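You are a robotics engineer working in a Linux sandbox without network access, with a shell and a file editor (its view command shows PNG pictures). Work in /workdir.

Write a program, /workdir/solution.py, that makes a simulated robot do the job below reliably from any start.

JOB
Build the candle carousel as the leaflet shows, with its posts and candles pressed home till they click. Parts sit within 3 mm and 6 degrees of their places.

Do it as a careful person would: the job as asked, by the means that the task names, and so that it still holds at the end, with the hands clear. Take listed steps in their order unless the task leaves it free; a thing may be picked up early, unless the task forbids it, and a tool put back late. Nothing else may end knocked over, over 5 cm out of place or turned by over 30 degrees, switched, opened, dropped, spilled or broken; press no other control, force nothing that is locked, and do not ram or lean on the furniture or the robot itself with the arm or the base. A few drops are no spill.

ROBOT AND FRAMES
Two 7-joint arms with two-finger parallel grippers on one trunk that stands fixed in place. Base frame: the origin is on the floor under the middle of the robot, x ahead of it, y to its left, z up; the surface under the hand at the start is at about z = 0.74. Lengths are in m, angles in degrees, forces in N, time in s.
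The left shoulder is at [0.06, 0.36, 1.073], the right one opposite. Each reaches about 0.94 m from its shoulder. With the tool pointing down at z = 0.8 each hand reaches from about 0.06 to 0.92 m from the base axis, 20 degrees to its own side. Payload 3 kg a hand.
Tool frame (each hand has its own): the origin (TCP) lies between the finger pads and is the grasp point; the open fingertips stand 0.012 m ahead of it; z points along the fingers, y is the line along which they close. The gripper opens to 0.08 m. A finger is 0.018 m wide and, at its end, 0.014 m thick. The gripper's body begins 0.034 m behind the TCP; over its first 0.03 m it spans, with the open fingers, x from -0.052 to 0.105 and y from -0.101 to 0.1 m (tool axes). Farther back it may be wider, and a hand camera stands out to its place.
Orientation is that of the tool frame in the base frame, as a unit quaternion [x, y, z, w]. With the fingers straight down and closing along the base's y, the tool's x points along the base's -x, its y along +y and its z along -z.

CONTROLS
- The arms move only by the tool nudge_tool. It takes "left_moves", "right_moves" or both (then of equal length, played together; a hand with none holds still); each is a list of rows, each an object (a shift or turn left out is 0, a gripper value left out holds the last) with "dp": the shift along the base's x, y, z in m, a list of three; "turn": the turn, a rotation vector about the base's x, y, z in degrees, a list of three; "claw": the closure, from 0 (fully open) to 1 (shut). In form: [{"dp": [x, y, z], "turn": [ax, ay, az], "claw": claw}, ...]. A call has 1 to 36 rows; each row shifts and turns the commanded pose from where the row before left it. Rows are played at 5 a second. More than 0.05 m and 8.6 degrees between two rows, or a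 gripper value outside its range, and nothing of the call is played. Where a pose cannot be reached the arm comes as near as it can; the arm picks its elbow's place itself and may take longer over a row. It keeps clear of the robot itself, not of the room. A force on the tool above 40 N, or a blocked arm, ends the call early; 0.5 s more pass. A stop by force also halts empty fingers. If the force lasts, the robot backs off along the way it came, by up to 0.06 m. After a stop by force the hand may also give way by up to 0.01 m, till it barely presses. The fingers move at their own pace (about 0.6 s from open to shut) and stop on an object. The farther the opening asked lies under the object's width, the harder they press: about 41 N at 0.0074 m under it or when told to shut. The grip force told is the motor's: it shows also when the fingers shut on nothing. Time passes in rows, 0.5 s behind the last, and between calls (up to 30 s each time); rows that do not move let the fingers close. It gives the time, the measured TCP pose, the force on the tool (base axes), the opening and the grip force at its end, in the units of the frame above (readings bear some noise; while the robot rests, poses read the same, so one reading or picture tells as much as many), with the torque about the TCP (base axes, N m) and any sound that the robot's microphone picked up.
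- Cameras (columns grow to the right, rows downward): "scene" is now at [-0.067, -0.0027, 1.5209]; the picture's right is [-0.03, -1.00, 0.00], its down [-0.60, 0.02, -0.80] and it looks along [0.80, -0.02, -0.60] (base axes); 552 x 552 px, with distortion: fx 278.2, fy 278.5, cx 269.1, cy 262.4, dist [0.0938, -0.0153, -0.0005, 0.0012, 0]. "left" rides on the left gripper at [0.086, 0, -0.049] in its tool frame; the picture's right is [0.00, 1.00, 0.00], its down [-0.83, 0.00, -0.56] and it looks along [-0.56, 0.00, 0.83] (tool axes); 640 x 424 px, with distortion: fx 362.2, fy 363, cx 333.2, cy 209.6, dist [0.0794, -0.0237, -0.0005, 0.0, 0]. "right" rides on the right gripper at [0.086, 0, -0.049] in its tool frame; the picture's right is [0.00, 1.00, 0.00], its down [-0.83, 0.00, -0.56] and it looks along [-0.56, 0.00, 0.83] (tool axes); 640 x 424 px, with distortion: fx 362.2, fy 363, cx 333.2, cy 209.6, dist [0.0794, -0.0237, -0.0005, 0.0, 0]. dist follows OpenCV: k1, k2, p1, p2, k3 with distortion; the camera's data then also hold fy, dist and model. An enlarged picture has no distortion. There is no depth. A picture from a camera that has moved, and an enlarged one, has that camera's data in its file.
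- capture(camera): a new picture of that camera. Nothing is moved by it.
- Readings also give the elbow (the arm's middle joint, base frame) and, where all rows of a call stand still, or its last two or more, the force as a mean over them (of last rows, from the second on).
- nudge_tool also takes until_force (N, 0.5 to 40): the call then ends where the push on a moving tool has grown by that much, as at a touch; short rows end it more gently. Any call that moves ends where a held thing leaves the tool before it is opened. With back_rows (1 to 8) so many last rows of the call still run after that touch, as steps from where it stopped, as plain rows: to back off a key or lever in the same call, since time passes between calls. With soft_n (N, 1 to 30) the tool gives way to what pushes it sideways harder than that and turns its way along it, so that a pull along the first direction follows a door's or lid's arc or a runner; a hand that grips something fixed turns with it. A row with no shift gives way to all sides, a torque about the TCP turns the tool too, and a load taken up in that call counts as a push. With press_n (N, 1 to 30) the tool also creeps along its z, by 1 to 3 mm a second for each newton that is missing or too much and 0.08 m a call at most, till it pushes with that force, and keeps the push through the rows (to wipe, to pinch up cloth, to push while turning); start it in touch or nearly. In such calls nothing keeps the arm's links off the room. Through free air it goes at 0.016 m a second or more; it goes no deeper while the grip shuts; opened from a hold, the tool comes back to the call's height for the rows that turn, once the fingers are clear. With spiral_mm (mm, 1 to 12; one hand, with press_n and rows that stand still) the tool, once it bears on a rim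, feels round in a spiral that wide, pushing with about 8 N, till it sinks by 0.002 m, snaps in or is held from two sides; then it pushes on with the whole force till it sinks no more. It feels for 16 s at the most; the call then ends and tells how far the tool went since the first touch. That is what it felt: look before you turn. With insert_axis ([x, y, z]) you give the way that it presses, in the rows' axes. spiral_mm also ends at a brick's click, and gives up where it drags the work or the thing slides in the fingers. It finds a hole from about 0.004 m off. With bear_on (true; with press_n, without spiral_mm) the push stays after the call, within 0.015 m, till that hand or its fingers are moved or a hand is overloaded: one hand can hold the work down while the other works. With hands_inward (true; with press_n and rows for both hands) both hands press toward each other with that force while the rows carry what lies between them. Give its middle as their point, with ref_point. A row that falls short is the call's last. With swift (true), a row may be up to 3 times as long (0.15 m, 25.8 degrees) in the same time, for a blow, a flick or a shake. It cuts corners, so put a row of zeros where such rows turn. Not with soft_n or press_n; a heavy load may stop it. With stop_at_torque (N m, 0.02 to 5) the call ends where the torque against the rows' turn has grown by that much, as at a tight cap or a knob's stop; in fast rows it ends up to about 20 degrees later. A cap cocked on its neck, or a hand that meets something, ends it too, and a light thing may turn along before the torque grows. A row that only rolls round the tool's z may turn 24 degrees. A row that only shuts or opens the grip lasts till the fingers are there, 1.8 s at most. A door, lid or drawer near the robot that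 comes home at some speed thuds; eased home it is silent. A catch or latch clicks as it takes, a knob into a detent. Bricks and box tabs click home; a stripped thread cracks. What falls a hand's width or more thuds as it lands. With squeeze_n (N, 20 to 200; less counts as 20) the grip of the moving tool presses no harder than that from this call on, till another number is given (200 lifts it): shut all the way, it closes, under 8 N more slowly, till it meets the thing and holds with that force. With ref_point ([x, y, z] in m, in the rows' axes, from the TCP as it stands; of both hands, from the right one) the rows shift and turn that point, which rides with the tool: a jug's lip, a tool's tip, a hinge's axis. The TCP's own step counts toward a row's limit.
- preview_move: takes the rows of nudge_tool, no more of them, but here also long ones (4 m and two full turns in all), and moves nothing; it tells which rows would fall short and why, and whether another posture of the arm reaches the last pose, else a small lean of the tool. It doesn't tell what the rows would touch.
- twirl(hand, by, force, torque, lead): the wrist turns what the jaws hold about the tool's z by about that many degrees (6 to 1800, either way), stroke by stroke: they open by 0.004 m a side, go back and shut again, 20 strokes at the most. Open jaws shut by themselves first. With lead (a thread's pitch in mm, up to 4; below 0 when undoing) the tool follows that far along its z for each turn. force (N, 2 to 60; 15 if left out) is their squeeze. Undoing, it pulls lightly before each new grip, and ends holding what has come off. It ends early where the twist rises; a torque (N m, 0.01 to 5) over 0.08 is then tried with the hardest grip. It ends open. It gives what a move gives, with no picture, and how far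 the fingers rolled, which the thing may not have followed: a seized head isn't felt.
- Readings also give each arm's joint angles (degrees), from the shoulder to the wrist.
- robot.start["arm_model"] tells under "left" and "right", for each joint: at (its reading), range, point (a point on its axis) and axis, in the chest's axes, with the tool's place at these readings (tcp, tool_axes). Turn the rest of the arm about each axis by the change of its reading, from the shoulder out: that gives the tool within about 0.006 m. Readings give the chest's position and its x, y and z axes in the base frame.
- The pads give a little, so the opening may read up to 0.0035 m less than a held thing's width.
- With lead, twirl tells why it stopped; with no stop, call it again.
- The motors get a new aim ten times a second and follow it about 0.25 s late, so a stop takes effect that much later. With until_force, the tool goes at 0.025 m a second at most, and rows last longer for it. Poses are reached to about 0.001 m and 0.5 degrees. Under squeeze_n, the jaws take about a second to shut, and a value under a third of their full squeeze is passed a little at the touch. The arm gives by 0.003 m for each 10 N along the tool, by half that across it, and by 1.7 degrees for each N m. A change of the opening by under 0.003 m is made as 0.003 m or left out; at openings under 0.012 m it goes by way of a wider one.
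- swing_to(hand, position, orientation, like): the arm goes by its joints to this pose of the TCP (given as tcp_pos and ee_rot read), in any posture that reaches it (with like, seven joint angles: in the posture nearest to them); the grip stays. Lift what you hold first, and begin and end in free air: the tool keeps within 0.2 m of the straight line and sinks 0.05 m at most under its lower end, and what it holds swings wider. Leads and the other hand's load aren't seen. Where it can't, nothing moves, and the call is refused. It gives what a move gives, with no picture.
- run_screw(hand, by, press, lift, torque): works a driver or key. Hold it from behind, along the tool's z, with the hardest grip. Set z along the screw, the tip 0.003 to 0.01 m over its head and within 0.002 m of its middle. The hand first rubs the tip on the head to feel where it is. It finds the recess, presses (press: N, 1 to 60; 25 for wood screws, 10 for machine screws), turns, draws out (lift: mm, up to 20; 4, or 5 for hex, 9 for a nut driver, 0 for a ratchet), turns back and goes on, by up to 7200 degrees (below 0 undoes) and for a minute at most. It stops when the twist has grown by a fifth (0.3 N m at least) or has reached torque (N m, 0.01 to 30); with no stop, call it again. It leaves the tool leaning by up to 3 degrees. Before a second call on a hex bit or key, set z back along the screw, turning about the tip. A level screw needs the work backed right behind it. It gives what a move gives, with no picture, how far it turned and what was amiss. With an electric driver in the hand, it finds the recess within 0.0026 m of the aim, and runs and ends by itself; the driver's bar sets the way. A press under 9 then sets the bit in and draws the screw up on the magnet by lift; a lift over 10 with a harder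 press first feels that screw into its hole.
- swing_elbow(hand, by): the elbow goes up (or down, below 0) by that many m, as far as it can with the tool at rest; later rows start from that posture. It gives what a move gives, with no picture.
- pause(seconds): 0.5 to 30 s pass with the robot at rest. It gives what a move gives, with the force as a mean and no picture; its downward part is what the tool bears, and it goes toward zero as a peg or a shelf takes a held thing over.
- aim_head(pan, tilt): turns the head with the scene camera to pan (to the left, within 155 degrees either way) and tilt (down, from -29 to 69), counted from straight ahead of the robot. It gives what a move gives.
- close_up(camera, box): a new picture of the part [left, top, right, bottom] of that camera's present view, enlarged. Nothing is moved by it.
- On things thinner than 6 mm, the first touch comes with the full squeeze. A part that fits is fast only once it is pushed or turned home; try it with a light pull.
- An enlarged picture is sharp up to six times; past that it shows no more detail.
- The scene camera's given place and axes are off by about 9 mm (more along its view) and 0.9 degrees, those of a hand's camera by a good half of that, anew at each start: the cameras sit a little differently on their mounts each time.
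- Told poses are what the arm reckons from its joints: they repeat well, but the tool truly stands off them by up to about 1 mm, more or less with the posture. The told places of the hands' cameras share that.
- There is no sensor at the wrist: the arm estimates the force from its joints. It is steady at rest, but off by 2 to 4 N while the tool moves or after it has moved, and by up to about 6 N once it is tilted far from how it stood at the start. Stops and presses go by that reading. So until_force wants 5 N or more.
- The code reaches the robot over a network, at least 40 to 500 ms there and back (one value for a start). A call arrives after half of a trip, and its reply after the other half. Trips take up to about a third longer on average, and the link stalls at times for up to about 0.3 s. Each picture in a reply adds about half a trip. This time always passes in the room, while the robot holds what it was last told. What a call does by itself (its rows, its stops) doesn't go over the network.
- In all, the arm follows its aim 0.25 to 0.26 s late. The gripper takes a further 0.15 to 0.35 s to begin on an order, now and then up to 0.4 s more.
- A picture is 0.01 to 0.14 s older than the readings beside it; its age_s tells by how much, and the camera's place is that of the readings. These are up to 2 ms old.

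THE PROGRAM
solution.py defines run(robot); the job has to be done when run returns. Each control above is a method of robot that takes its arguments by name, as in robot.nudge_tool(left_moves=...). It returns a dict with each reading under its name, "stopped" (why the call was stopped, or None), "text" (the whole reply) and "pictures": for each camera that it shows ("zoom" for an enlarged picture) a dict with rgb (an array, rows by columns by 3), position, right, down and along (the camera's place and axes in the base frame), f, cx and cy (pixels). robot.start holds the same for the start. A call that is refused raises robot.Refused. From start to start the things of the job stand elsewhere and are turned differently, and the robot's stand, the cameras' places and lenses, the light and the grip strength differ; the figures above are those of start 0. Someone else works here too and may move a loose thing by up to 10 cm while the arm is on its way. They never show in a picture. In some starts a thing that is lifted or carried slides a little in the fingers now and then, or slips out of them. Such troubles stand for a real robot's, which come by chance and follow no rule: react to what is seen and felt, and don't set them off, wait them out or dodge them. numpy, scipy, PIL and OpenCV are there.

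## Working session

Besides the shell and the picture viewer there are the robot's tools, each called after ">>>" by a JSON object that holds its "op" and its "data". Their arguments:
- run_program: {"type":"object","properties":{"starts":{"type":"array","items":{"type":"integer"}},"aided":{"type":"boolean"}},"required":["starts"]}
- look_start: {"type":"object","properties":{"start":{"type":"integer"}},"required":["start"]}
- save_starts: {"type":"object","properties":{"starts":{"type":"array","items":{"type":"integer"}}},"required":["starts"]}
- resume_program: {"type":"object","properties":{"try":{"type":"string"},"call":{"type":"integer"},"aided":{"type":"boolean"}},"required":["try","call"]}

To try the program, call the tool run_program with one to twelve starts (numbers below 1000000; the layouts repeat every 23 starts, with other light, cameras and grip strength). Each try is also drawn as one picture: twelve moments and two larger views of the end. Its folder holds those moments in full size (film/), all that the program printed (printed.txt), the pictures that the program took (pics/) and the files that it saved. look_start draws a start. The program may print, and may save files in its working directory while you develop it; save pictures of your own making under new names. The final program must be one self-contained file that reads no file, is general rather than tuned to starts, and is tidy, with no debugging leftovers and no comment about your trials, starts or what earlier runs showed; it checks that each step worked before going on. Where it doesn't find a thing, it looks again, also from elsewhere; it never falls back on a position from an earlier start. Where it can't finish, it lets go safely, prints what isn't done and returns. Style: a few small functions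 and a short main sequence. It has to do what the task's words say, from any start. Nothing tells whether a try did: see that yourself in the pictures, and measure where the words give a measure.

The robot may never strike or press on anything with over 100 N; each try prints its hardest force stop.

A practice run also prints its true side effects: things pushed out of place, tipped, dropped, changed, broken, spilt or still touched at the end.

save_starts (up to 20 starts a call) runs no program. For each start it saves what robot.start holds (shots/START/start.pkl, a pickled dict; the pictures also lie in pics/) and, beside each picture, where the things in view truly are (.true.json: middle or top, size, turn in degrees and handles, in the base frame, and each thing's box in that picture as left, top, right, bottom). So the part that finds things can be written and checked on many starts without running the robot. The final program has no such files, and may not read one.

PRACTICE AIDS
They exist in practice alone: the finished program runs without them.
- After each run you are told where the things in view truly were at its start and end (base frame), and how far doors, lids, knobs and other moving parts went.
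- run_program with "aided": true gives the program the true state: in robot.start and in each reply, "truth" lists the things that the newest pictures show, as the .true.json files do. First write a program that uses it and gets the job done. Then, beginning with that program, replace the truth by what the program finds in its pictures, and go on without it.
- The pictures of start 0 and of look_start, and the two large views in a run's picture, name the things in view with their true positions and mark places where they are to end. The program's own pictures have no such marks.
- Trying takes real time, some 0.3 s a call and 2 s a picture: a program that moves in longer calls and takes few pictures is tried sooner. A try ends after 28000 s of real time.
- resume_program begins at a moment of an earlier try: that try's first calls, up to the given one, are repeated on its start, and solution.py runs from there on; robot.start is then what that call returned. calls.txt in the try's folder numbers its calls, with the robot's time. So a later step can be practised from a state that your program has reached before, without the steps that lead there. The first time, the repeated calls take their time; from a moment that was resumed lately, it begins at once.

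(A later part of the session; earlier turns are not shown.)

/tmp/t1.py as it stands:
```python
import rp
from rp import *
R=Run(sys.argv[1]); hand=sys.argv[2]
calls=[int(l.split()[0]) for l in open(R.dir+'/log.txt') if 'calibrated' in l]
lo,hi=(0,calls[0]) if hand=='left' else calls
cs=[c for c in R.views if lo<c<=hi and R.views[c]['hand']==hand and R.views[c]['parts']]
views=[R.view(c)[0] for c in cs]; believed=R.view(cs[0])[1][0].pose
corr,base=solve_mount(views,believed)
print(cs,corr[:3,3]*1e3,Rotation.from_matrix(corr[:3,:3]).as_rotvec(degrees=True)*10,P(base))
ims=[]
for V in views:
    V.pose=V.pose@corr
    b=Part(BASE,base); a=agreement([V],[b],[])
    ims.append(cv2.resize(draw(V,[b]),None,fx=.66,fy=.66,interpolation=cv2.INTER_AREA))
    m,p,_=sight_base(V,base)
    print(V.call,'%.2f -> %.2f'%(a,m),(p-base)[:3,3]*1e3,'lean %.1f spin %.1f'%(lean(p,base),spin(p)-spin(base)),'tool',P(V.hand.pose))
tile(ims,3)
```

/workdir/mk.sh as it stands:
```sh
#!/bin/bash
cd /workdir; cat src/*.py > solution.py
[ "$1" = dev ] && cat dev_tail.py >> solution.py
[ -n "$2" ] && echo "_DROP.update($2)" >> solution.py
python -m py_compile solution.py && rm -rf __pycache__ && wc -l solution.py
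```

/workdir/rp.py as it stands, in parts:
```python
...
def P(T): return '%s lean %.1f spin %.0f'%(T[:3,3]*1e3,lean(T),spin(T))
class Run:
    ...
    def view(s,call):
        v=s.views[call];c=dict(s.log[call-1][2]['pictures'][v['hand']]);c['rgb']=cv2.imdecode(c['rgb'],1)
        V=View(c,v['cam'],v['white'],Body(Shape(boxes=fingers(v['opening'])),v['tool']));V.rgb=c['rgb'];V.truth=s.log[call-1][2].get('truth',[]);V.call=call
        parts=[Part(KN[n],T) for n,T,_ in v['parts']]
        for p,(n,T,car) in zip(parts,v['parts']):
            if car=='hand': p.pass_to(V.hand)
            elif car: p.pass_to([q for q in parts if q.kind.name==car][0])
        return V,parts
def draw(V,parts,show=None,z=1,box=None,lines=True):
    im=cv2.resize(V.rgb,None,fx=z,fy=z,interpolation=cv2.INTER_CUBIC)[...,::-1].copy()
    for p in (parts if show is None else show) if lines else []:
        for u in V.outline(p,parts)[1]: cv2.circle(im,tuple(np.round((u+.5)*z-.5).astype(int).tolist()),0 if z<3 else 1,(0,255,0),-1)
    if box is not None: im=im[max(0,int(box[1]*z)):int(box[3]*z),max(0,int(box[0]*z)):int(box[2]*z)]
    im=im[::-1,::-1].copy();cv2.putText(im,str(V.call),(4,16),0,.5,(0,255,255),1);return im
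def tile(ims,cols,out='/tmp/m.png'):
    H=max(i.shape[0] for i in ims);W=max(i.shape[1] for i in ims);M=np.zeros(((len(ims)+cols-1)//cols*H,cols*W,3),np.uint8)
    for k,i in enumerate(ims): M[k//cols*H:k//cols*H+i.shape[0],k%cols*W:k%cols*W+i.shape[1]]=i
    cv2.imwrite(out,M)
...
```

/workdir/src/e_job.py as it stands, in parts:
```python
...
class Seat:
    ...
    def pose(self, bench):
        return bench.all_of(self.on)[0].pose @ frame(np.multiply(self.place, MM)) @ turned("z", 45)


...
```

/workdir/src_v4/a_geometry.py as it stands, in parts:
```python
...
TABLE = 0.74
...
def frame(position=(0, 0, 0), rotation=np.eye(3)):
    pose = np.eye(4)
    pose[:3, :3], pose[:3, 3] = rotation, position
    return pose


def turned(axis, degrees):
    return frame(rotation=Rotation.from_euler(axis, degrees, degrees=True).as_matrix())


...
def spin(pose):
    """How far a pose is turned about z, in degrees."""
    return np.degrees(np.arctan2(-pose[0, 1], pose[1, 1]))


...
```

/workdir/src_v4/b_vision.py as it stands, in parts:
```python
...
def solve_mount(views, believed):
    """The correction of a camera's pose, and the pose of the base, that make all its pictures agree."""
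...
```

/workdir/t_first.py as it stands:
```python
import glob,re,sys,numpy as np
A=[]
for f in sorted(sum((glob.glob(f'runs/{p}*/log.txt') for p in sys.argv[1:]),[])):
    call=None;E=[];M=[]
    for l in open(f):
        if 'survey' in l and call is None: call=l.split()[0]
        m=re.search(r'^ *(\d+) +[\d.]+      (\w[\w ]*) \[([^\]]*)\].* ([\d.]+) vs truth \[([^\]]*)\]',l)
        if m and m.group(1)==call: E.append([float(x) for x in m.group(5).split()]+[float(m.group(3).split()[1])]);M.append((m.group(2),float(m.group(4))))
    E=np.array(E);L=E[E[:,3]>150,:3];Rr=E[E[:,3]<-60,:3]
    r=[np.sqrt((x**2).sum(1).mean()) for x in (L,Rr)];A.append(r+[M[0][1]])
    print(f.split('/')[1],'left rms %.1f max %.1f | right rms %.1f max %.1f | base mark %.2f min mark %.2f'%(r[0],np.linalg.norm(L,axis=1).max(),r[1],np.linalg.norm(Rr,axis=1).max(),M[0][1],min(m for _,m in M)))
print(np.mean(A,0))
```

```bash
cd /workdir; python t_first.py 030; grep -h calibrated runs/030*/log.txt | sed 's/  */ /g' | cut -c1-130;  PYTHONPATH=/workdir:$PYTHONPATH python /tmp/t1.py 030_start53 left
```

```text
030_start30 left rms 1.5 max 2.2 | right rms 2.4 max 3.3 | base mark 0.71 min mark 0.64
030_start34 left rms 0.6 max 0.8 | right rms 2.4 max 3.0 | base mark 0.84 min mark 0.67
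030_start48 left rms 1.8 max 2.2 | right rms 2.4 max 3.5 | base mark 0.73 min mark 0.68
030_start52 left rms 1.3 max 1.9 | right rms 2.4 max 3.4 | base mark 0.76 min mark 0.70
030_start53 left rms 0.9 max 1.3 | right rms 2.5 max 3.2 | base mark 0.72 min mark 0.66
030_start56 left rms 1.5 max 1.7 | right rms 3.0 max 3.4 | base mark 0.84 min mark 0.68
030_start57 left rms 1.4 max 2.2 | right rms 2.7 max 3.9 | base mark 0.67 min mark 0.67
[1.2920981  2.5460695  0.75285714]
 39 81.9 calibrated left [-2.9 -1.3 -2.4] [0.9 2.1 2.2] [709.3 0.5 740.2] lean 0.0 spin 10 vs truth [ 0.3 -0.5 0.7]
 62 128.0 calibrated right [ 4.3 -0.6 -7.7] [ 4.5 -0.4 1.4] [708.3 0.6 739.4] lean 0.0 spin 10 vs truth [-0.7 -0.4 -0.1]
 42 71.5 calibrated left [ 2.4 0.1 -2.3] [ 0.1 -0.2 4.4] [723.2 34.4 740.1] lean 0.0 spin 1 vs truth [0.2 0.4 0.6]
 65 109.3 calibrated right [ 4.1 1.4 -1.1] [2.5 2.2 5.1] [723. 34. 740.] lean 0.0 spin 1 vs truth [-0. -0. 0.5]
 40 68.6 calibrated left [ 6.2 -0.8 -10.5] [-7.7 0. 0.4] [721.3 -34.7 739.9] lean 0.1 spin 0 vs truth [1.3 0.3 0.4]
 66 107.6 calibrated right [ 5.4 -5.4 2.9] [-5.4 -3.2 0.8] [720.4 -35.1 739.7] lean 0.0 spin -0 vs truth [ 0.4 -0.1 0.2]
 43 75.7 calibrated left [-1.8 -3.8 -9.3] [-0.7 6.7 4.5] [736.4 -1.5 739.7] lean 0.1 spin 4 vs truth [-0.6 0.5 0.2]
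 69 118.9 calibrated right [ 1. 1.3 -6.4] [-3. -2.8 2.8] [736.6 -2.6 739.5] lean 0.1 spin 4 vs truth [-0.4 -0.6 -0. ]
 39 66.8 calibrated left [ 2. -1.5 7.9] [ 3.2 -0.1 8.3] [709.2 0.1 740. ] lean 0.0 spin 10 vs truth [ 0.2 -0.9 0.5]
 62 104.3 calibrated right [ 3.1 -1.1 -3.3] [-4.8 -1.8 -5.3] [708.9 0.2 739.8] lean 0.1 spin 10 vs truth [-0. -0.8 0.3]
 40 75.2 calibrated left [-1.3 -2.2 -4.8] [-4.4 5.5 -4.7] [680.8 60. 740.1] lean 0.1 spin 88 vs truth [0.8 1. 0.6]
 63 113.8 calibrated right [ 2.2 1.9 -6.9] [-6.5 2.5 0.8] [680.5 60.6 740.7] lean 0.1 spin 88 vs truth [0.5 1.6 1.2]
 43 69.0 calibrated left [ 5.3 -3.9 6.9] [1. 0.4 0.6] [721.9 33.7 739.9] lean 0.1 spin 1 vs truth [-1.1 -0.3 0.4]
 66 108.8 calibrated right [ 1.6 -0.2 -12.2] [ 0.2 -4.8 0.1] [723.2 33.4 740.2] lean 0.0 spin 1 vs truth [ 0.2 -0.6 0.7]
[24, 27, 30, 33, 36, 39] [ 2.  -1.5  7.9] [ 3.2 -0.1  8.3] [709.2   0.1 740. ] lean 0.0 spin 10
24 0.83 -> 0.83 [0.2 0.1 0.1] lean 0.3 spin -0.0 tool [729.9  18.4 989.3] lean 165.3 spin 45
27 0.87 -> 0.90 [-0.3 -0.2  0. ] lean 0.1 spin -0.0 tool [664.9 -72.9 989.9] lean 167.6 spin -5
30 0.89 -> 0.90 [-0.1  0.1  0.1] lean 0.0 spin -0.0 tool [736.1 117.4 991. ] lean 168.1 spin -5
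33 0.91 -> 0.93 [0.  0.3 0.3] lean 0.0 spin 0.0 tool [636.4  72.5 964.8] lean 159.8 spin -45
36 0.87 -> 0.89 [ 0.1 -0.2  0. ] lean 0.1 spin 0.0 tool [736.8  40.5 990.2] lean 169.9 spin -75
39 0.84 -> 0.87 [-0.2  0.4  0.7] lean 0.1 spin -0.0 tool [645.3  67.9 986. ] lean 175.2 spin -105
```

```bash
cd /workdir; ./mk.sh dev
```

```text
1453 solution.py
```

>>> {"op": "run_program", "data": {"starts": [69,70,71,72,73,74,75,76,77,78,79,80], "aided": true}}

```text
start 69: the program ran to its end; ended at 847 s after 522 calls; force stops 0; side effects: none; picture: runs/031_start69/film.png
truly, at the start (base frame, m): carousel base middle [0.657, 0.024, 0.758], turned 178.0 degrees; carousel turntable middle [0.665, 0.208, 0.761], turned -90.0 degrees; wooden snowman middle [0.565, 0.39, 0.773], turned -90.0 degrees; wooden fir middle [0.755, 0.207, 0.773], turned 174.0 degrees; wooden fir middle [0.599, 0.311, 0.773], turned 51.0 degrees; top cross middle [0.69, 0.35, 0.758], turned -90.0 degrees; brass spindle middle [0.578, 0.192, 0.821], turned -90.0 degrees; vane wheel middle [0.763, -0.315, 0.769], turned 12.0 degrees; turned post middle [0.815, 0.38, 0.804], turned -90.0 degrees; turned post middle [0.815, 0.32, 0.804], turned -90.0 degrees; turned post middle [0.815, 0.26, 0.804], turned -90.0 degrees; turned post middle [0.815, 0.2, 0.804], turned -90.0 degrees; slim candle middle [0.565, -0.17, 0.781], turned -90.0 degrees; slim candle middle [0.565, -0.23, 0.781], turned -90.0 degrees; slim candle middle [0.565, -0.29, 0.781], turned -90.0 degrees; slim candle middle [0.565, -0.35, 0.781], turned -90.0 degrees
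truly, at the end (base frame, m): carousel base middle [0.61, 0.024, 0.758], turned 177.0 degrees; carousel turntable middle [0.609, 0.024, 0.779], turned -47.0 degrees; wooden snowman middle [0.603, 0.054, 0.797], turned -166.0 degrees; wooden fir middle [0.639, 0.015, 0.797], turned 124.0 degrees; wooden fir middle [0.587, 0.004, 0.797], turned -42.0 degrees; top cross middle [0.609, 0.025, 0.877], turned -93.0 degrees; vane wheel middle [0.61, 0.027, 0.931], turned 42.0 degrees; turned post middle [0.565, 0.073, 0.819], turned 162.0 degrees; turned post middle [0.561, -0.02, 0.819], turned -168.0 degrees; turned post middle [0.654, -0.024, 0.819], turned -168.0 degrees; turned post middle [0.658, 0.069, 0.819], turned 161.0 degrees; slim candle middle [0.695, 0.02, 0.798], turned -171.0 degrees; slim candle middle [0.613, 0.11, 0.798], turned -137.0 degrees; slim candle middle [0.606, -0.062, 0.798], turned -125.0 degrees; slim candle middle [0.524, 0.028, 0.798], turned 143.0 degrees
The carousel is built.

start 70: the program ran to its end; ended at 901 s after 532 calls; force stops 0; side effects: none; picture: runs/031_start70/film.png
truly, at the start (base frame, m): carousel base middle [0.77, 0.015, 0.758], turned -90.0 degrees; carousel turntable middle [0.733, 0.202, 0.761], turned -7.0 degrees; wooden snowman middle [0.705, 0.286, 0.773], turned -149.0 degrees; wooden fir middle [0.811, 0.331, 0.773], turned -89.0 degrees; wooden fir middle [0.825, 0.388, 0.773], turned 71.0 degrees; top cross middle [0.721, 0.384, 0.758], turned 93.0 degrees; brass spindle middle [0.628, 0.192, 0.821], turned -90.0 degrees; vane wheel middle [0.783, -0.233, 0.769], turned -61.0 degrees; turned post middle [0.865, 0.38, 0.804], turned -90.0 degrees; turned post middle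 [0.865, 0.32, 0.804], turned -90.0 degrees; turned post middle [0.865, 0.26, 0.804], turned -90.0 degrees; turned post middle [0.865, 0.2, 0.804], turned -90.0 degrees; slim candle middle [0.615, -0.17, 0.781], turned -90.0 degrees; slim candle middle [0.615, -0.23, 0.781], turned -90.0 degrees; slim candle middle [0.615, -0.29, 0.781], turned -90.0 degrees; slim candle middle [0.615, -0.35, 0.781], turned -90.0 degrees
truly, at the end (base frame, m): carousel base middle [0.659, 0.013, 0.758], turned -90.0 degrees; carousel turntable middle [0.66, 0.013, 0.779], turned -75.0 degrees; wooden snowman middle [0.668, 0.043, 0.797], turned -179.0 degrees; wooden fir middle [0.681, -0.008, 0.797], turned -119.0 degrees; wooden fir middle [0.63, 0.005, 0.797], turned -34.0 degrees; top cross middle [0.659, 0.013, 0.877], turned 90.0 degrees; vane wheel middle [0.66, 0.013, 0.931], turned 0.0 degrees; turned post middle [0.612, -0.033, 0.819], turned -163.0 degrees; turned post middle [0.706, -0.033, 0.819], turned -162.0 degrees; turned post middle [0.613, 0.06, 0.819], turned -177.0 degrees; turned post middle [0.706, 0.06, 0.819], turned 178.0 degrees; slim candle middle [0.745, 0.013, 0.798], turned 34.0 degrees; slim candle middle [0.659, 0.099, 0.798], turned -122.0 degrees; slim candle middle [0.659, -0.073, 0.798], turned -102.0 degrees; slim candle middle [0.573, 0.014, 0.798], turned 168.0 degrees
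The carousel is built.

start 71: the program ran to its end; ended at 898 s after 537 calls; force stops 0; side effects: none; picture: runs/031_start71/film.png
truly, at the start (base frame, m): carousel base middle [0.72, -0.035, 0.758], turned -90.0 degrees; carousel turntable middle [0.679, 0.157, 0.761], turned 36.0 degrees; wooden snowman middle [0.599, 0.34, 0.773], turned -114.0 degrees; wooden fir middle [0.578, 0.278, 0.773], turned 1.0 degrees; wooden fir middle [0.585, 0.179, 0.773], turned 90.0 degrees; top cross middle [0.703, 0.325, 0.758], turned 9.0 degrees; brass spindle middle [0.578, 0.142, 0.821], turned -90.0 degrees; vane wheel middle [0.736, -0.283, 0.769], turned -167.0 degrees; turned post middle [0.815, 0.33, 0.804], turned -90.0 degrees; turned post middle [0.815, 0.27, 0.804], turned -90.0 degrees; turned post middle [0.815, 0.21, 0.804], turned -90.0 degrees; turned post middle [0.815, 0.15, 0.804], turned -90.0 degrees; slim candle middle [0.557, -0.218, 0.781], turned -91.0 degrees; slim candle middle [0.555, -0.278, 0.781], turned -91.0 degrees; slim candle middle [0.554, -0.338, 0.781], turned -91.0 degrees; slim candle middle [0.553, -0.398, 0.781], turned -91.0 degrees
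truly, at the end (base frame, m): carousel base middle [0.608, -0.034, 0.758], turned -90.0 degrees; carousel turntable middle [0.608, -0.035, 0.779], turned 76.0 degrees; wooden snowman middle [0.599, -0.005, 0.797], turned -156.0 degrees; wooden fir middle [0.638, -0.042, 0.797], turned 48.0 degrees; wooden fir middle [0.587, -0.057, 0.797], turned -89.0 degrees; top cross middle [0.608, -0.034, 0.877], turned 0.0 degrees; brass spindle middle [0.608, -0.034, 0.851], turned -106.0 degrees; vane wheel middle [0.608, -0.033, 0.931], turned -150.0 degrees; turned post middle [0.561, -0.081, 0.819], turned -180.0 degrees; turned post middle [0.562, 0.013, 0.819], turned 165.0 degrees; turned post middle [0.655, 0.012, 0.819], turned 163.0 degrees; slim candle middle [0.608, 0.052, 0.798], turned -124.0 degrees; slim candle middle [0.608, -0.12, 0.798], turned -124.0 degrees; slim candle middle [0.694, -0.034, 0.798], turned -33.0 degrees; slim candle middle [0.522, -0.034, 0.798], turned 165.0 degrees
The carousel is built.

start 72: the program ran to its end; ended at 980 s after 522 calls; force stops 0; side effects: none; picture: runs/031_start72/film.png
truly, at the start (base frame, m): carousel base middle [0.659, -0.042, 0.758], turned -90.0 degrees; carousel turntable middle [0.615, 0.158, 0.761], turned -90.0 degrees; wooden snowman middle [0.71, 0.344, 0.773], turned 167.0 degrees; wooden fir middle [0.515, 0.278, 0.773], turned -90.0 degrees; wooden fir middle [0.527, 0.193, 0.773], turned 109.0 degrees; top cross middle [0.615, 0.316, 0.758], turned 79.0 degrees; brass spindle middle [0.528, 0.142, 0.821], turned -90.0 degrees; vane wheel middle [0.705, -0.284, 0.769], turned -170.0 degrees; turned post middle [0.765, 0.33, 0.804], turned -90.0 degrees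; turned post middle [0.765, 0.27, 0.804], turned -90.0 degrees; turned post middle [0.765, 0.21, 0.804], turned -90.0 degrees; turned post middle [0.765, 0.15, 0.804], turned -90.0 degrees; slim candle middle [0.508, -0.212, 0.781], turned -91.0 degrees; slim candle middle [0.506, -0.272, 0.781], turned -91.0 degrees; slim candle middle [0.505, -0.332, 0.781], turned -91.0 degrees; slim candle middle [0.503, -0.392, 0.781], turned -91.0 degrees
truly, at the end (base frame, m): carousel base middle [0.6, -0.037, 0.758], turned -91.0 degrees; carousel turntable middle [0.6, -0.038, 0.779], turned -47.0 degrees; wooden snowman middle [0.593, -0.008, 0.797], turned 151.0 degrees; wooden fir middle [0.629, -0.046, 0.797], turned -76.0 degrees; wooden fir middle [0.577, -0.059, 0.797], turned -73.0 degrees; top cross middle [0.6, -0.037, 0.877], turned -1.0 degrees; brass spindle middle [0.599, -0.037, 0.851], turned -121.0 degrees; vane wheel middle [0.599, -0.037, 0.931], turned -166.0 degrees; turned post middle [0.646, -0.084, 0.819], turned -166.0 degrees; turned post middle [0.553, -0.083, 0.819], turned -166.0 degrees; turned post middle [0.647, 0.009, 0.819], turned -92.0 degrees; turned post middle [0.554, 0.01, 0.819], turned -95.0 degrees; slim candle middle [0.514, -0.036, 0.798], turned -16.0 degrees; slim candle middle [0.601, 0.049, 0.798], turned -125.0 degrees; slim candle middle [0.599, -0.123, 0.798], turned -106.0 degrees; slim candle middle [0.686, -0.038, 0.798], turned -34.0 degrees
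The carousel is built.

start 73: the program ran to its end; ended at 888 s after 560 calls; force stops 0; side effects: none; picture: runs/031_start73/film.png
truly, at the start (base frame, m): carousel base middle [0.69, 0.114, 0.758], turned -89.0 degrees; carousel turntable middle [0.696, 0.298, 0.761], turned -20.0 degrees; wooden snowman middle [0.534, 0.487, 0.773], turned -89.0 degrees; wooden fir middle [0.555, 0.444, 0.773], turned -126.0 degrees; wooden fir middle [0.551, 0.385, 0.773], turned 88.0 degrees; top cross middle [0.66, 0.449, 0.758], turned -89.0 degrees; brass spindle middle [0.549, 0.289, 0.821], turned -89.0 degrees; vane wheel middle [0.688, -0.204, 0.769], turned 86.0 degrees; turned post middle [0.784, 0.48, 0.804], turned -89.0 degrees; turned post middle [0.785, 0.42, 0.804], turned -89.0 degrees; turned post middle [0.786, 0.36, 0.804], turned -89.0 degrees; turned post middle [0.786, 0.3, 0.804], turned -89.0 degrees; slim candle middle [0.495, -0.07, 0.781], turned -87.0 degrees; slim candle middle [0.498, -0.13, 0.781], turned -87.0 degrees; slim candle middle [0.501, -0.19, 0.781], turned -87.0 degrees; slim candle middle [0.503, -0.25, 0.781], turned -87.0 degrees
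truly, at the end (base frame, m): carousel base middle [0.601, 0.112, 0.758], turned -89.0 degrees; carousel turntable middle [0.6, 0.112, 0.779], turned -88.0 degrees; wooden snowman middle [0.615, 0.139, 0.797], turned 138.0 degrees; wooden fir middle [0.617, 0.086, 0.797], turned -124.0 degrees; wooden fir middle [0.569, 0.111, 0.797], turned 44.0 degrees; top cross middle [0.601, 0.113, 0.877], turned -89.0 degrees; brass spindle middle [0.601, 0.112, 0.851], turned -89.0 degrees; vane wheel middle [0.601, 0.112, 0.931], turned 121.0 degrees; turned post middle [0.647, 0.16, 0.819], turned -178.0 degrees; turned post middle [0.555, 0.065, 0.819], turned -89.0 degrees; turned post middle [0.648, 0.066, 0.819], turned -76.0 degrees; turned post middle [0.553, 0.158, 0.819], turned -89.0 degrees; slim candle middle [0.687, 0.114, 0.798], turned -131.0 degrees; slim candle middle [0.515, 0.111, 0.798], turned 139.0 degrees; slim candle middle [0.599, 0.198, 0.798], turned -72.0 degrees; slim candle middle [0.602, 0.026, 0.798], turned -131.0 degrees
Trying again: the right hand was stopped on its way.
The carousel is built.

start 74: the program ran to its end; ended at 2852 s after 1588 calls; force stops 0; side effects: none; picture: runs/031_start74/film.png
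truly, at the start (base frame, m): carousel base middle [0.67, 0.065, 0.758], turned -90.0 degrees; carousel turntable middle [0.627, 0.252, 0.761], turned -86.0 degrees; wooden snowman middle [0.558, 0.394, 0.773], turned -90.0 degrees; wooden fir middle [0.725, 0.444, 0.773], turned 88.0 degrees; wooden fir middle [0.523, 0.303, 0.773], turned -86.0 degrees; top cross middle [0.642, 0.396, 0.758], turned -86.0 degrees; brass spindle middle [0.541, 0.23, 0.821], turned -86.0 degrees; vane wheel middle [0.673, -0.175, 0.769], turned 78.0 degrees; turned post middle [0.764, 0.434, 0.804], turned -86.0 degrees; turned post middle [0.769, 0.375, 0.804], turned -86.0 degrees; turned post middle [0.773, 0.315, 0.804], turned -86.0 degrees; turned post middle [0.777, 0.255, 0.804], turned -86.0 degrees; slim candle middle [0.501, -0.137, 0.781], turned -85.0 degrees; slim candle middle [0.506, -0.197, 0.781], turned -85.0 degrees; slim candle middle [0.512, -0.256, 0.781], turned -85.0 degrees; slim candle middle [0.518, -0.316, 0.781], turned -85.0 degrees
truly, at the end (base frame, m): carousel base middle [0.595, 0.063, 0.758], turned -88.0 degrees; carousel turntable middle [0.595, 0.064, 0.78], turned -103.0 degrees; wooden snowman middle [0.6, 0.099, 0.795], turned 127.0 degrees; wooden fir middle [0.561, 0.104, 0.772], turned 142.0 degrees; wooden fir middle [0.654, 0.091, 0.77], turned 72.0 degrees; top cross middle [0.641, 0.396, 0.758], turned -86.0 degrees; brass spindle middle [0.537, 0.233, 0.821], turned -85.0 degrees; vane wheel middle [0.673, -0.175, 0.769], turned 78.0 degrees; turned post middle [0.55, 0.015, 0.819], turned -144.0 degrees; turned post middle [0.643, 0.018, 0.819], turned -98.0 degrees; turned post middle [0.641, 0.111, 0.819], turned -74.0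 degrees; turned post middle [0.617, 0.382, 0.763], turned 84.0 degrees; slim candle middle [0.501, -0.137, 0.781], turned -85.0 degrees; slim candle middle [0.506, -0.197, 0.781], turned -85.0 degrees; slim candle middle [0.512, -0.256, 0.781], turned -85.0 degrees; slim candle middle [0.518, -0.316, 0.781], turned -85.0 degrees
Trying again: the snowman slipped out.
Trying again: the fingers met something on their way to the snowman.
Trying again: the snowman did not stay on its seat.
Trying again: the snowman did not stay on its seat.
Trying again: the snowman did not stay on its seat.
Trying again: the snowman did not stay on its seat.
Trying again: the snowman did not stay on its seat.
Trying again: the post does not go onto its seat.
Trying again: the post does not go onto its seat.
Trying again: the left hand was stopped on its way.
Trying again: the left hand was stopped on its way.
Trying again: no hand can bring a post to its seat.
Trying again: no hand can bring a post to its seat.
Trying again: no hand can bring a post to its seat.
Trying again: no hand can bring a post to its seat.
Trying again: no hand can bring a post to its seat.
Trying again: no hand can bring a post to its seat.
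Trying again: no hand can bring a post to its seat.
Trying again: no hand can bring a post to its seat.
Trying again: no hand can bring a post to its seat.
Stopped: too many tries with a post. Not in place: 1 x post, 1 x cross, 1 x spindle, 4 x candle, 1 x vane wheel.

start 75: the program ran to its end; ended at 889 s after 555 calls; force stops 0; side effects: none; picture: runs/031_start75/film.png
truly, at the start (base frame, m): carousel base middle [0.737, -0.002, 0.758], turned -86.0 degrees; carousel turntable middle [0.724, 0.2, 0.761], turned -86.0 degrees; wooden snowman middle [0.638, 0.357, 0.773], turned -46.0 degrees; wooden fir middle [0.615, 0.313, 0.773], turned -86.0 degrees; wooden fir middle [0.803, 0.195, 0.773], turned 84.0 degrees; top cross middle [0.75, 0.362, 0.758], turned -133.0 degrees; brass spindle middle [0.638, 0.178, 0.821], turned -86.0 degrees; vane wheel middle [0.73, -0.267, 0.769], turned -87.0 degrees; turned post middle [0.861, 0.383, 0.804], turned -86.0 degrees; turned post middle [0.865, 0.323, 0.804], turned -86.0 degrees; turned post middle [0.87, 0.263, 0.804], turned -86.0 degrees; turned post middle [0.874, 0.203, 0.804], turned -86.0 degrees; slim candle middle [0.591, -0.185, 0.781], turned -89.0 degrees; slim candle middle [0.592, -0.245, 0.781], turned -89.0 degrees; slim candle middle [0.592, -0.305, 0.781], turned -89.0 degrees; slim candle middle [0.593, -0.365, 0.781], turned -89.0 degrees
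truly, at the end (base frame, m): carousel base middle [0.661, -0.001, 0.758], turned -85.0 degrees; carousel turntable middle [0.661, -0.002, 0.779], turned -40.0 degrees; wooden snowman middle [0.641, -0.025, 0.797], turned -146.0 degrees; wooden fir middle [0.691, -0.007, 0.797], turned 24.0 degrees; wooden fir middle [0.65, 0.028, 0.797], turned -16.0 degrees; top cross middle [0.661, -0.002, 0.877], turned -175.0 degrees; brass spindle middle [0.661, -0.002, 0.851], turned -111.0 degrees; vane wheel middle [0.661, -0.002, 0.931], turned -25.0 degrees; turned post middle [0.618, -0.052, 0.819], turned -157.0 degrees; turned post middle [0.711, -0.044, 0.819], turned -157.0 degrees; turned post middle [0.611, 0.042, 0.819], turned 173.0 degrees; turned post middle [0.704, 0.049, 0.819], turned -172.0 degrees; slim candle middle [0.747, 0.006, 0.798], turned 38.0 degrees; slim candle middle [0.654, 0.085, 0.798], turned -97.0 degrees; slim candle middle [0.668, -0.087, 0.798], turned -117.0 degrees; slim candle middle [0.575, -0.008, 0.798], turned 174.0 degrees
The carousel is built.

start 76: the program ran to its end; ended at 963 s after 539 calls; force stops 0; side effects: none; picture: runs/031_start76/film.png
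truly, at the start (base frame, m): carousel base middle [0.709, 0.001, 0.758], turned -80.0 degrees; carousel turntable middle [0.663, 0.232, 0.761], turned -169.0 degrees; wooden snowman middle [0.567, 0.395, 0.773], turned -144.0 degrees; wooden fir middle [0.536, 0.337, 0.773], turned -90.0 degrees; wooden fir middle [0.536, 0.275, 0.773], turned -90.0 degrees; top cross middle [0.661, 0.359, 0.758], turned -90.0 degrees; brass spindle middle [0.549, 0.201, 0.821], turned -90.0 degrees; vane wheel middle [0.639, -0.306, 0.769], turned -98.0 degrees; turned post middle [0.786, 0.39, 0.804], turned -90.0 degrees; turned post middle [0.786, 0.33, 0.804], turned -90.0 degrees; turned post middle [0.786, 0.27, 0.804], turned -90.0 degrees; turned post middle [0.787, 0.21, 0.804], turned -90.0 degrees; slim candle middle [0.503, -0.195, 0.781], turned -90.0 degrees; slim candle middle [0.503, -0.255, 0.781], turned -90.0 degrees; slim candle middle [0.503, -0.315, 0.781], turned -90.0 degrees; slim candle middle [0.502, -0.375, 0.781], turned -90.0 degrees
truly, at the end (base frame, m): carousel base middle [0.599, -0.002, 0.758], turned -82.0 degrees; carousel turntable middle [0.599, -0.003, 0.779], turned 128.0 degrees; wooden snowman middle [0.624, 0.016, 0.797], turned 74.0 degrees; wooden fir middle [0.603, -0.034, 0.797], turned 157.0 degrees; wooden fir middle [0.571, 0.009, 0.797], turned -37.0 degrees; top cross middle [0.599, -0.002, 0.877], turned -82.0 degrees; vane wheel middle [0.598, -0.002, 0.931], turned -67.0 degrees; turned post middle [0.559, -0.055, 0.819], turned -156.0 degrees; turned post middle [0.652, -0.042, 0.819], turned -156.0 degrees; turned post middle [0.546, 0.037, 0.819], turned -141.0 degrees; turned post middle [0.638, 0.051, 0.819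], turned -168.0 degrees; slim candle middle [0.514, -0.015, 0.798], turned 53.0 degrees; slim candle middle [0.684, 0.01, 0.798], turned 155.0 degrees; slim candle middle [0.587, 0.083, 0.798], turned -95.0 degrees; slim candle middle [0.611, -0.087, 0.798], turned -93.0 degrees
The carousel is built.

start 77: the program ran to its end; ended at 822 s after 521 calls; force stops 0; side effects: none; picture: runs/031_start77/film.png
truly, at the start (base frame, m): carousel base middle [0.782, 0.058, 0.758], turned -90.0 degrees; carousel turntable middle [0.712, 0.24, 0.761], turned 96.0 degrees; wooden snowman middle [0.657, 0.364, 0.773], turned -113.0 degrees; wooden fir middle [0.806, 0.275, 0.773], turned -26.0 degrees; wooden fir middle [0.798, 0.222, 0.773], turned 12.0 degrees; top cross middle [0.751, 0.367, 0.758], turned -89.0 degrees; brass spindle middle [0.633, 0.229, 0.821], turned -86.0 degrees; vane wheel middle [0.811, -0.201, 0.769], turned 59.0 degrees; turned post middle [0.857, 0.432, 0.804], turned -86.0 degrees; turned post middle [0.861, 0.372, 0.804], turned -86.0 degrees; turned post middle [0.865, 0.312, 0.804], turned -86.0 degrees; turned post middle [0.869, 0.253, 0.804], turned -86.0 degrees; slim candle middle [0.605, -0.126, 0.781], turned -89.0 degrees; slim candle middle [0.607, -0.186, 0.781], turned -89.0 degrees; slim candle middle [0.608, -0.246, 0.781], turned -89.0 degrees; slim candle middle [0.61, -0.306, 0.781], turned -89.0 degrees
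truly, at the end (base frame, m): carousel base middle [0.661, 0.057, 0.758], turned -90.0 degrees; carousel turntable middle [0.662, 0.057, 0.779], turned 149.0 degrees; wooden snowman middle [0.677, 0.03, 0.797], turned -130.0 degrees; wooden fir middle [0.678, 0.084, 0.797], turned -176.0 degrees; wooden fir middle [0.631, 0.057, 0.797], turned -19.0 degrees; top cross middle [0.662, 0.057, 0.877], turned -90.0 degrees; vane wheel middle [0.662, 0.057, 0.931], turned 91.0 degrees; turned post middle [0.615, 0.01, 0.819], turned -161.0 degrees; turned post middle [0.708, 0.011, 0.819], turned -101.0 degrees; turned post middle [0.614, 0.103, 0.819], turned -176.0 degrees; turned post middle [0.708, 0.104, 0.819], turned -176.0 degrees; slim candle middle [0.747, 0.058, 0.798], turned 169.0 degrees; slim candle middle [0.661, 0.143, 0.798], turned -133.0 degrees; slim candle middle [0.662, -0.029, 0.798], turned -120.0 degrees; slim candle middle [0.575, 0.056, 0.798], turned 169.0 degrees
The carousel is built.

start 78: the program ran to its end; ended at 984 s after 515 calls; force stops 0; side effects: none; picture: runs/031_start78/film.png
truly, at the start (base frame, m): carousel base middle [0.703, 0.112, 0.758], turned -94.0 degrees; carousel turntable middle [0.665, 0.308, 0.761], turned -90.0 degrees; wooden snowman middle [0.565, 0.49, 0.773], turned -90.0 degrees; wooden fir middle [0.565, 0.428, 0.773], turned -90.0 degrees; wooden fir middle [0.586, 0.361, 0.773], turned 147.0 degrees; top cross middle [0.713, 0.443, 0.758], turned 17.0 degrees; brass spindle middle [0.578, 0.292, 0.821], turned -90.0 degrees; vane wheel middle [0.751, -0.196, 0.77], turned -157.0 degrees; turned post middle [0.815, 0.48, 0.804], turned -90.0 degrees; turned post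 middle [0.815, 0.42, 0.804], turned -90.0 degrees; turned post middle [0.815, 0.36, 0.804], turned -90.0 degrees; turned post middle [0.815, 0.3, 0.804], turned -90.0 degrees; slim candle middle [0.565, -0.07, 0.781], turned -90.0 degrees; slim candle middle [0.565, -0.13, 0.781], turned -90.0 degrees; slim candle middle [0.565, -0.19, 0.781], turned -90.0 degrees; slim candle middle [0.565, -0.25, 0.781], turned -90.0 degrees
truly, at the end (base frame, m): carousel base middle [0.611, 0.115, 0.758], turned -92.0 degrees; carousel turntable middle [0.611, 0.114, 0.779], turned 29.0 degrees; wooden snowman middle [0.627, 0.141, 0.797], turned 148.0 degrees; wooden fir middle [0.627, 0.088, 0.797], turned -106.0 degrees; wooden fir middle [0.58, 0.115, 0.797], turned 71.0 degrees; top cross middle [0.611, 0.114, 0.877], turned -2.0 degrees; brass spindle middle [0.611, 0.115, 0.851], turned -122.0 degrees; vane wheel middle [0.611, 0.115, 0.931], turned -154.0 degrees; turned post middle [0.566, 0.163, 0.819], turned 148.0 degrees; turned post middle [0.656, 0.066, 0.819], turned -31.0 degrees; turned post middle [0.563, 0.07, 0.819], turned -139.0 degrees; turned post middle [0.659, 0.16, 0.819], turned 161.0 degrees; slim candle middle [0.697, 0.111, 0.798], turned -150.0 degrees; slim candle middle [0.614, 0.201, 0.798], turned -80.0 degrees; slim candle middle [0.608, 0.029, 0.798], turned -137.0 degrees; slim candle middle [0.525, 0.118, 0.798], turned 146.0 degrees
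The carousel is built.

start 79: the program ran to its end; ended at 924 s after 548 calls; force stops 0; side effects: none; picture: runs/031_start79/film.png
truly, at the start (base frame, m): carousel base middle [0.68, 0.059, 0.758], turned -92.0 degrees; carousel turntable middle [0.653, 0.253, 0.761], turned 102.0 degrees; wooden snowman middle [0.553, 0.423, 0.773], turned -55.0 degrees; wooden fir middle [0.538, 0.378, 0.773], turned -89.0 degrees; wooden fir middle [0.562, 0.32, 0.773], turned -63.0 degrees; top cross middle [0.663, 0.402, 0.758], turned -89.0 degrees; brass spindle middle [0.554, 0.242, 0.821], turned -89.0 degrees; vane wheel middle [0.644, -0.227, 0.769], turned -95.0 degrees; turned post middle [0.787, 0.435, 0.804], turned -89.0 degrees; turned post middle [0.788, 0.375, 0.804], turned -89.0 degrees; turned post middle [0.79, 0.315, 0.804], turned -89.0 degrees; turned post middle [0.791, 0.255, 0.804], turned -89.0 degrees; slim candle middle [0.514, -0.118, 0.781], turned -92.0 degrees; slim candle middle [0.513, -0.178, 0.781], turned -92.0 degrees; slim candle middle [0.511, -0.238, 0.781], turned -92.0 degrees; slim candle middle [0.509, -0.298, 0.781], turned -92.0 degrees
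truly, at the end (base frame, m): carousel base middle [0.601, 0.059, 0.758], turned -91.0 degrees; carousel turntable middle [0.601, 0.059, 0.779], turned 11.0 degrees; wooden snowman middle [0.624, 0.079, 0.797], turned 168.0 degrees; wooden fir middle [0.607, 0.029, 0.797], turned 132.0 degrees; wooden fir middle [0.572, 0.069, 0.797], turned 10.0 degrees; top cross middle [0.602, 0.059, 0.877], turned -91.0 degrees; vane wheel middle [0.601, 0.061, 0.931], turned -76.0 degrees; turned post middle [0.647, 0.012, 0.819], turned -135.0 degrees; turned post middle [0.553, 0.013, 0.819], turned -104.0 degrees; turned post middle [0.555, 0.107, 0.819], turned -149.0 degrees; turned post middle [0.649, 0.105, 0.819], turned -151.0 degrees; slim candle middle [0.515, 0.061, 0.798], turned 132.0 degrees; slim candle middle [0.687, 0.058, 0.798], turned -170.0 degrees; slim candle middle [0.603, 0.145, 0.798], turned -125.0 degrees; slim candle middle [0.599, -0.027, 0.798], turned -138.0 degrees
Trying again: the turntable is not where it was.
The carousel is built.

start 80: the program ran to its end; ended at 97 s after 51 calls; force stops 0; side effects: none; picture: runs/031_start80/film.png
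truly, at the start (base frame, m): carousel base middle [0.723, 0.034, 0.758], turned -89.0 degrees; carousel turntable middle [0.733, 0.211, 0.761], turned 172.0 degrees; wooden snowman middle [0.651, 0.377, 0.773], turned 172.0 degrees; wooden fir middle [0.82, 0.185, 0.773], turned 94.0 degrees; wooden fir middle [0.67, 0.304, 0.773], turned 126.0 degrees; top cross middle [0.767, 0.37, 0.758], turned -93.0 degrees; brass spindle middle [0.628, 0.192, 0.821], turned -90.0 degrees; vane wheel middle [0.752, -0.2, 0.769], turned -1.0 degrees; turned post middle [0.865, 0.38, 0.804], turned -90.0 degrees; turned post middle [0.865, 0.32, 0.804], turned -90.0 degrees; turned post middle [0.865, 0.26, 0.804], turned -90.0 degrees; turned post middle [0.865, 0.2, 0.804], turned -90.0 degrees; slim candle middle [0.603, -0.148, 0.781], turned -89.0 degrees; slim candle middle [0.604, -0.208, 0.781], turned -89.0 degrees; slim candle middle [0.605, -0.268, 0.781], turned -89.0 degrees; slim candle middle [0.606, -0.328, 0.781], turned -89.0 degrees
truly, at the end (base frame, m): carousel base middle [0.723, 0.034, 0.758], turned -89.0 degrees; carousel turntable middle [0.733, 0.211, 0.761], turned 172.0 degrees; wooden snowman middle [0.651, 0.377, 0.773], turned 172.0 degrees; wooden fir middle [0.82, 0.185, 0.773], turned 94.0 degrees; wooden fir middle [0.67, 0.304, 0.773], turned 126.0 degrees; top cross middle [0.767, 0.37, 0.758], turned -93.0 degrees; brass spindle middle [0.628, 0.192, 0.821], turned -90.0 degrees; vane wheel middle [0.752, -0.2, 0.769], turned -1.0 degrees; turned post middle [0.865, 0.38, 0.804], turned -90.0 degrees; turned post middle [0.865, 0.32, 0.804], turned -90.0 degrees; turned post middle [0.865, 0.26, 0.804], turned -90.0 degrees;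 turned post middle [0.865, 0.2, 0.804], turned -90.0 degrees; slim candle middle [0.603, -0.148, 0.781], turned -89.0 degrees; slim candle middle [0.604, -0.208, 0.781], turned -89.0 degrees; slim candle middle [0.605, -0.268, 0.781], turned -89.0 degrees; slim candle middle [0.606, -0.328, 0.781], turned -89.0 degrees
Stopped: a hand's camera does not see the base well. Not in place: 1 x turntable, 2 x fir, 1 x snowman, 4 x post, 1 x cross, 1 x spindle, 4 x candle, 1 x vane wheel.
```

```bash
cd /workdir; cat runs/031_start80/log.txt | cut -c1-200; python - <<'EOF'
from rp import *
R=Run('031_start80')
cs=[c for c in R.views]
print(cs)
ims=[]
for c in cs:
    V,parts=R.view(c); ims.append(cv2.resize(draw(V,parts),None,fx=.66,fy=.66,interpolation=cv2.INTER_AREA))
    print(c,R.views[c]['hand'],V.hand.pose[:3,3]*1e3,[P(p.pose) for p in parts],R.views[c]['white']*100)
tile(ims,3)
EOF
```

```text
  43   76.4 TROUBLE in calibrate a hand's camera does not see the base well
  51   97.2 END cpu 19
[9, 17, 25, 28, 31, 34, 37, 40, 43]
9 left [ 500.4  140.4 1049.2] [] [4.6 9.8]
17 right [ 499.8 -139.  1050.4] [] [2.4 8.2]
25 left [748.9  51.  985.5] ['[728.2  30.6 746. ] lean 0.3 spin 0'] [4.6 9.8]
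28 left [618.9 -19.6 951.4] ['[728.2  30.6 746. ] lean 0.3 spin 0'] [4.6 9.8]
31 left [681.7 -43.9 985.1] ['[728.2  30.6 746. ] lean 0.3 spin 0'] [4.6 9.8]
34 left [755.  148.6 985.8] ['[728.2  30.6 746. ] lean 0.3 spin 0'] [4.6 9.8]
37 left [655.  103.5 961.5] ['[728.2  30.6 746. ] lean 0.3 spin 0'] [4.6 9.8]
40 left [753.8  69.3 985.4] ['[728.2  30.6 746. ] lean 0.3 spin 0'] [4.6 9.8]
43 left [663.4  98.9 980.8] ['[728.2  30.6 746. ] lean 0.3 spin 0'] [4.6 9.8]
```

View /tmp/m.png

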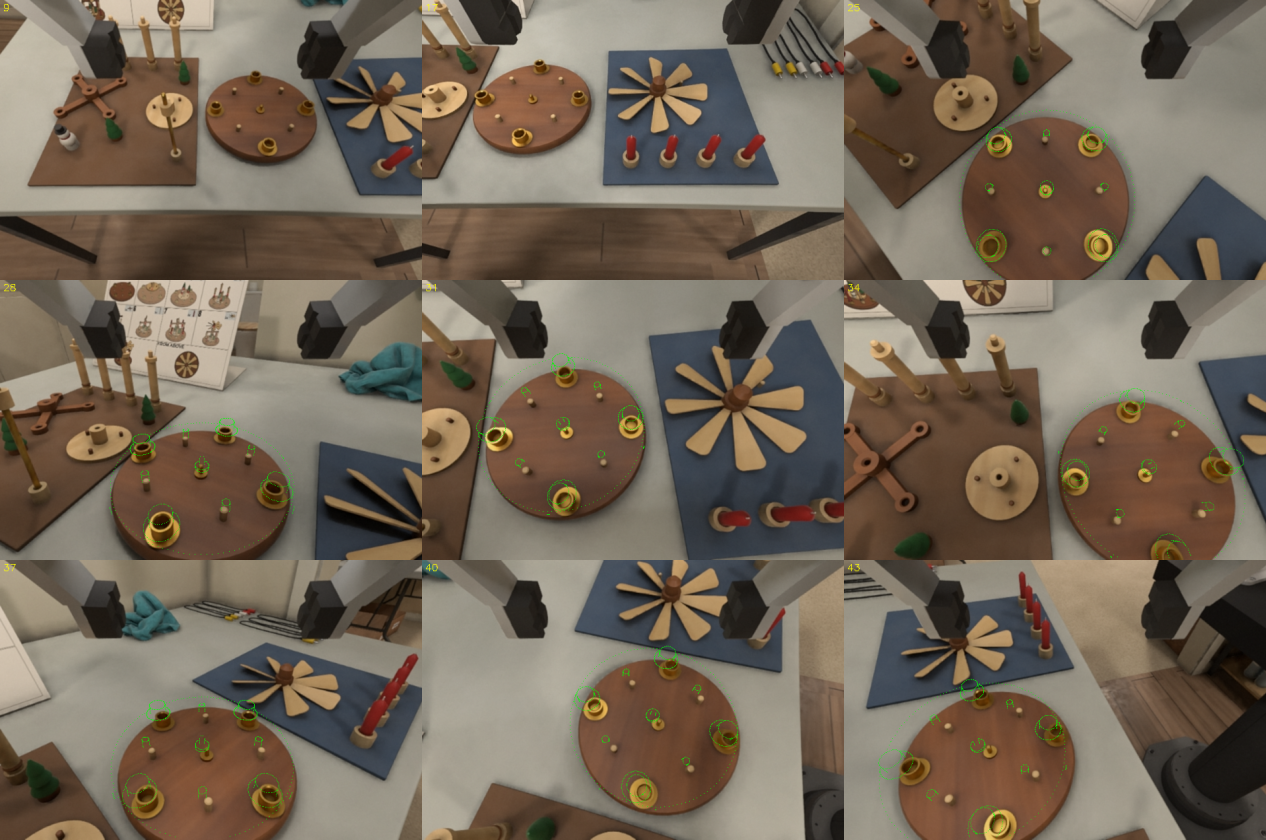

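```bash
cd /workdir; cat > /tmp/t2.py <<'EOF'
import rp
from rp import *
R=Run('031_start80')
cs=[25,28,31,34,37,40,43]
views=[R.view(c)[0] for c in cs]; believed=R.view(cs[0])[1][0].pose
level = frame((*believed[:2, 3], TABLE)) @ turned("z", spin(believed))
old=rp.sight_base
def sb(view,e):
    r=old(view,e); print(view.call,'%.2f'%r[0],P(r[1]),'| exp',P(e)); return r
rp.sight_base=sb
try:
    c,b=solve_mount(views,believed); print(c[:3,3]*1e3,Rotation.from_matrix(c[:3,:3]).as_rotvec(degrees=True),P(b))
except Trouble as e: print(e)
print(R.start['pictures']['left'].keys(), {k:v for k,v in R.log[24][2]['pictures']['left'].items() if k!='rgb'})
print({k:v for k,v in Run('031_start79').start['pictures']['left'].items() if k!='rgb'})
EOF
PYTHONPATH=/workdir:$PYTHONPATH python /tmp/t2.py
```

```text
25 0.54 [724.5  29.5 731.4] lean 0.1 spin 0 | exp [728.2  30.6 740. ] lean 0.0 spin 0
28 0.66 [730.2  33.1 731.4] lean 0.6 spin 1 | exp [728.2  30.6 740. ] lean 0.0 spin 0
31 0.43 [716.6  28.5 737.5] lean 2.0 spin 0 | exp [728.2  30.6 740. ] lean 0.0 spin 0
34 0.57 [719.7  34.3 732.7] lean 0.4 spin 1 | exp [728.2  30.6 740. ] lean 0.0 spin 0
37 0.40 [715.1  33.4 736.4] lean 0.2 spin -0 | exp [728.2  30.6 740. ] lean 0.0 spin 0
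40 0.84 [717.9  34.  726.9] lean 0.6 spin 0 | exp [728.2  30.6 740. ] lean 0.0 spin 0
43 0.53 [716.5  37.7 732.7] lean 0.8 spin 0 | exp [728.2  30.6 740. ] lean 0.0 spin 0
a hand's camera does not see the base well
dict_keys(['position', 'right', 'down', 'along', 'f', 'cx', 'cy', 'fy', 'dist', 'model', 'age_s', 'rgb']) {'position': array([0.7, 0. , 1.1]), 'right': array([-0.7,  0.7,  0. ]), 'down': array([0.7, 0.7, 0.3]), 'along': array([ 0.2,  0.2, -0.9]), 'f': 362.2, 'cx': 333.2, 'cy': 209.6, 'fy': 363.0, 'dist': array([ 0.1, -0. , -0. ,  0. ,  0. ]), 'model': 'radial', 'age_s': 0.131}
{'position': array([0.4, 0.3, 1.2]), 'right': array([0., 1., 0.]), 'down': array([ 0.8, -0. ,  0.6]), 'along': array([ 0.6, -0. , -0.8]), 'f': 362.2, 'cx': 333.2, 'cy': 209.6, 'fy': 363.0, 'dist': array([ 0.1, -0. , -0. ,  0. ,  0. ]), 'model': 'radial', 'age_s': 0.05}
```

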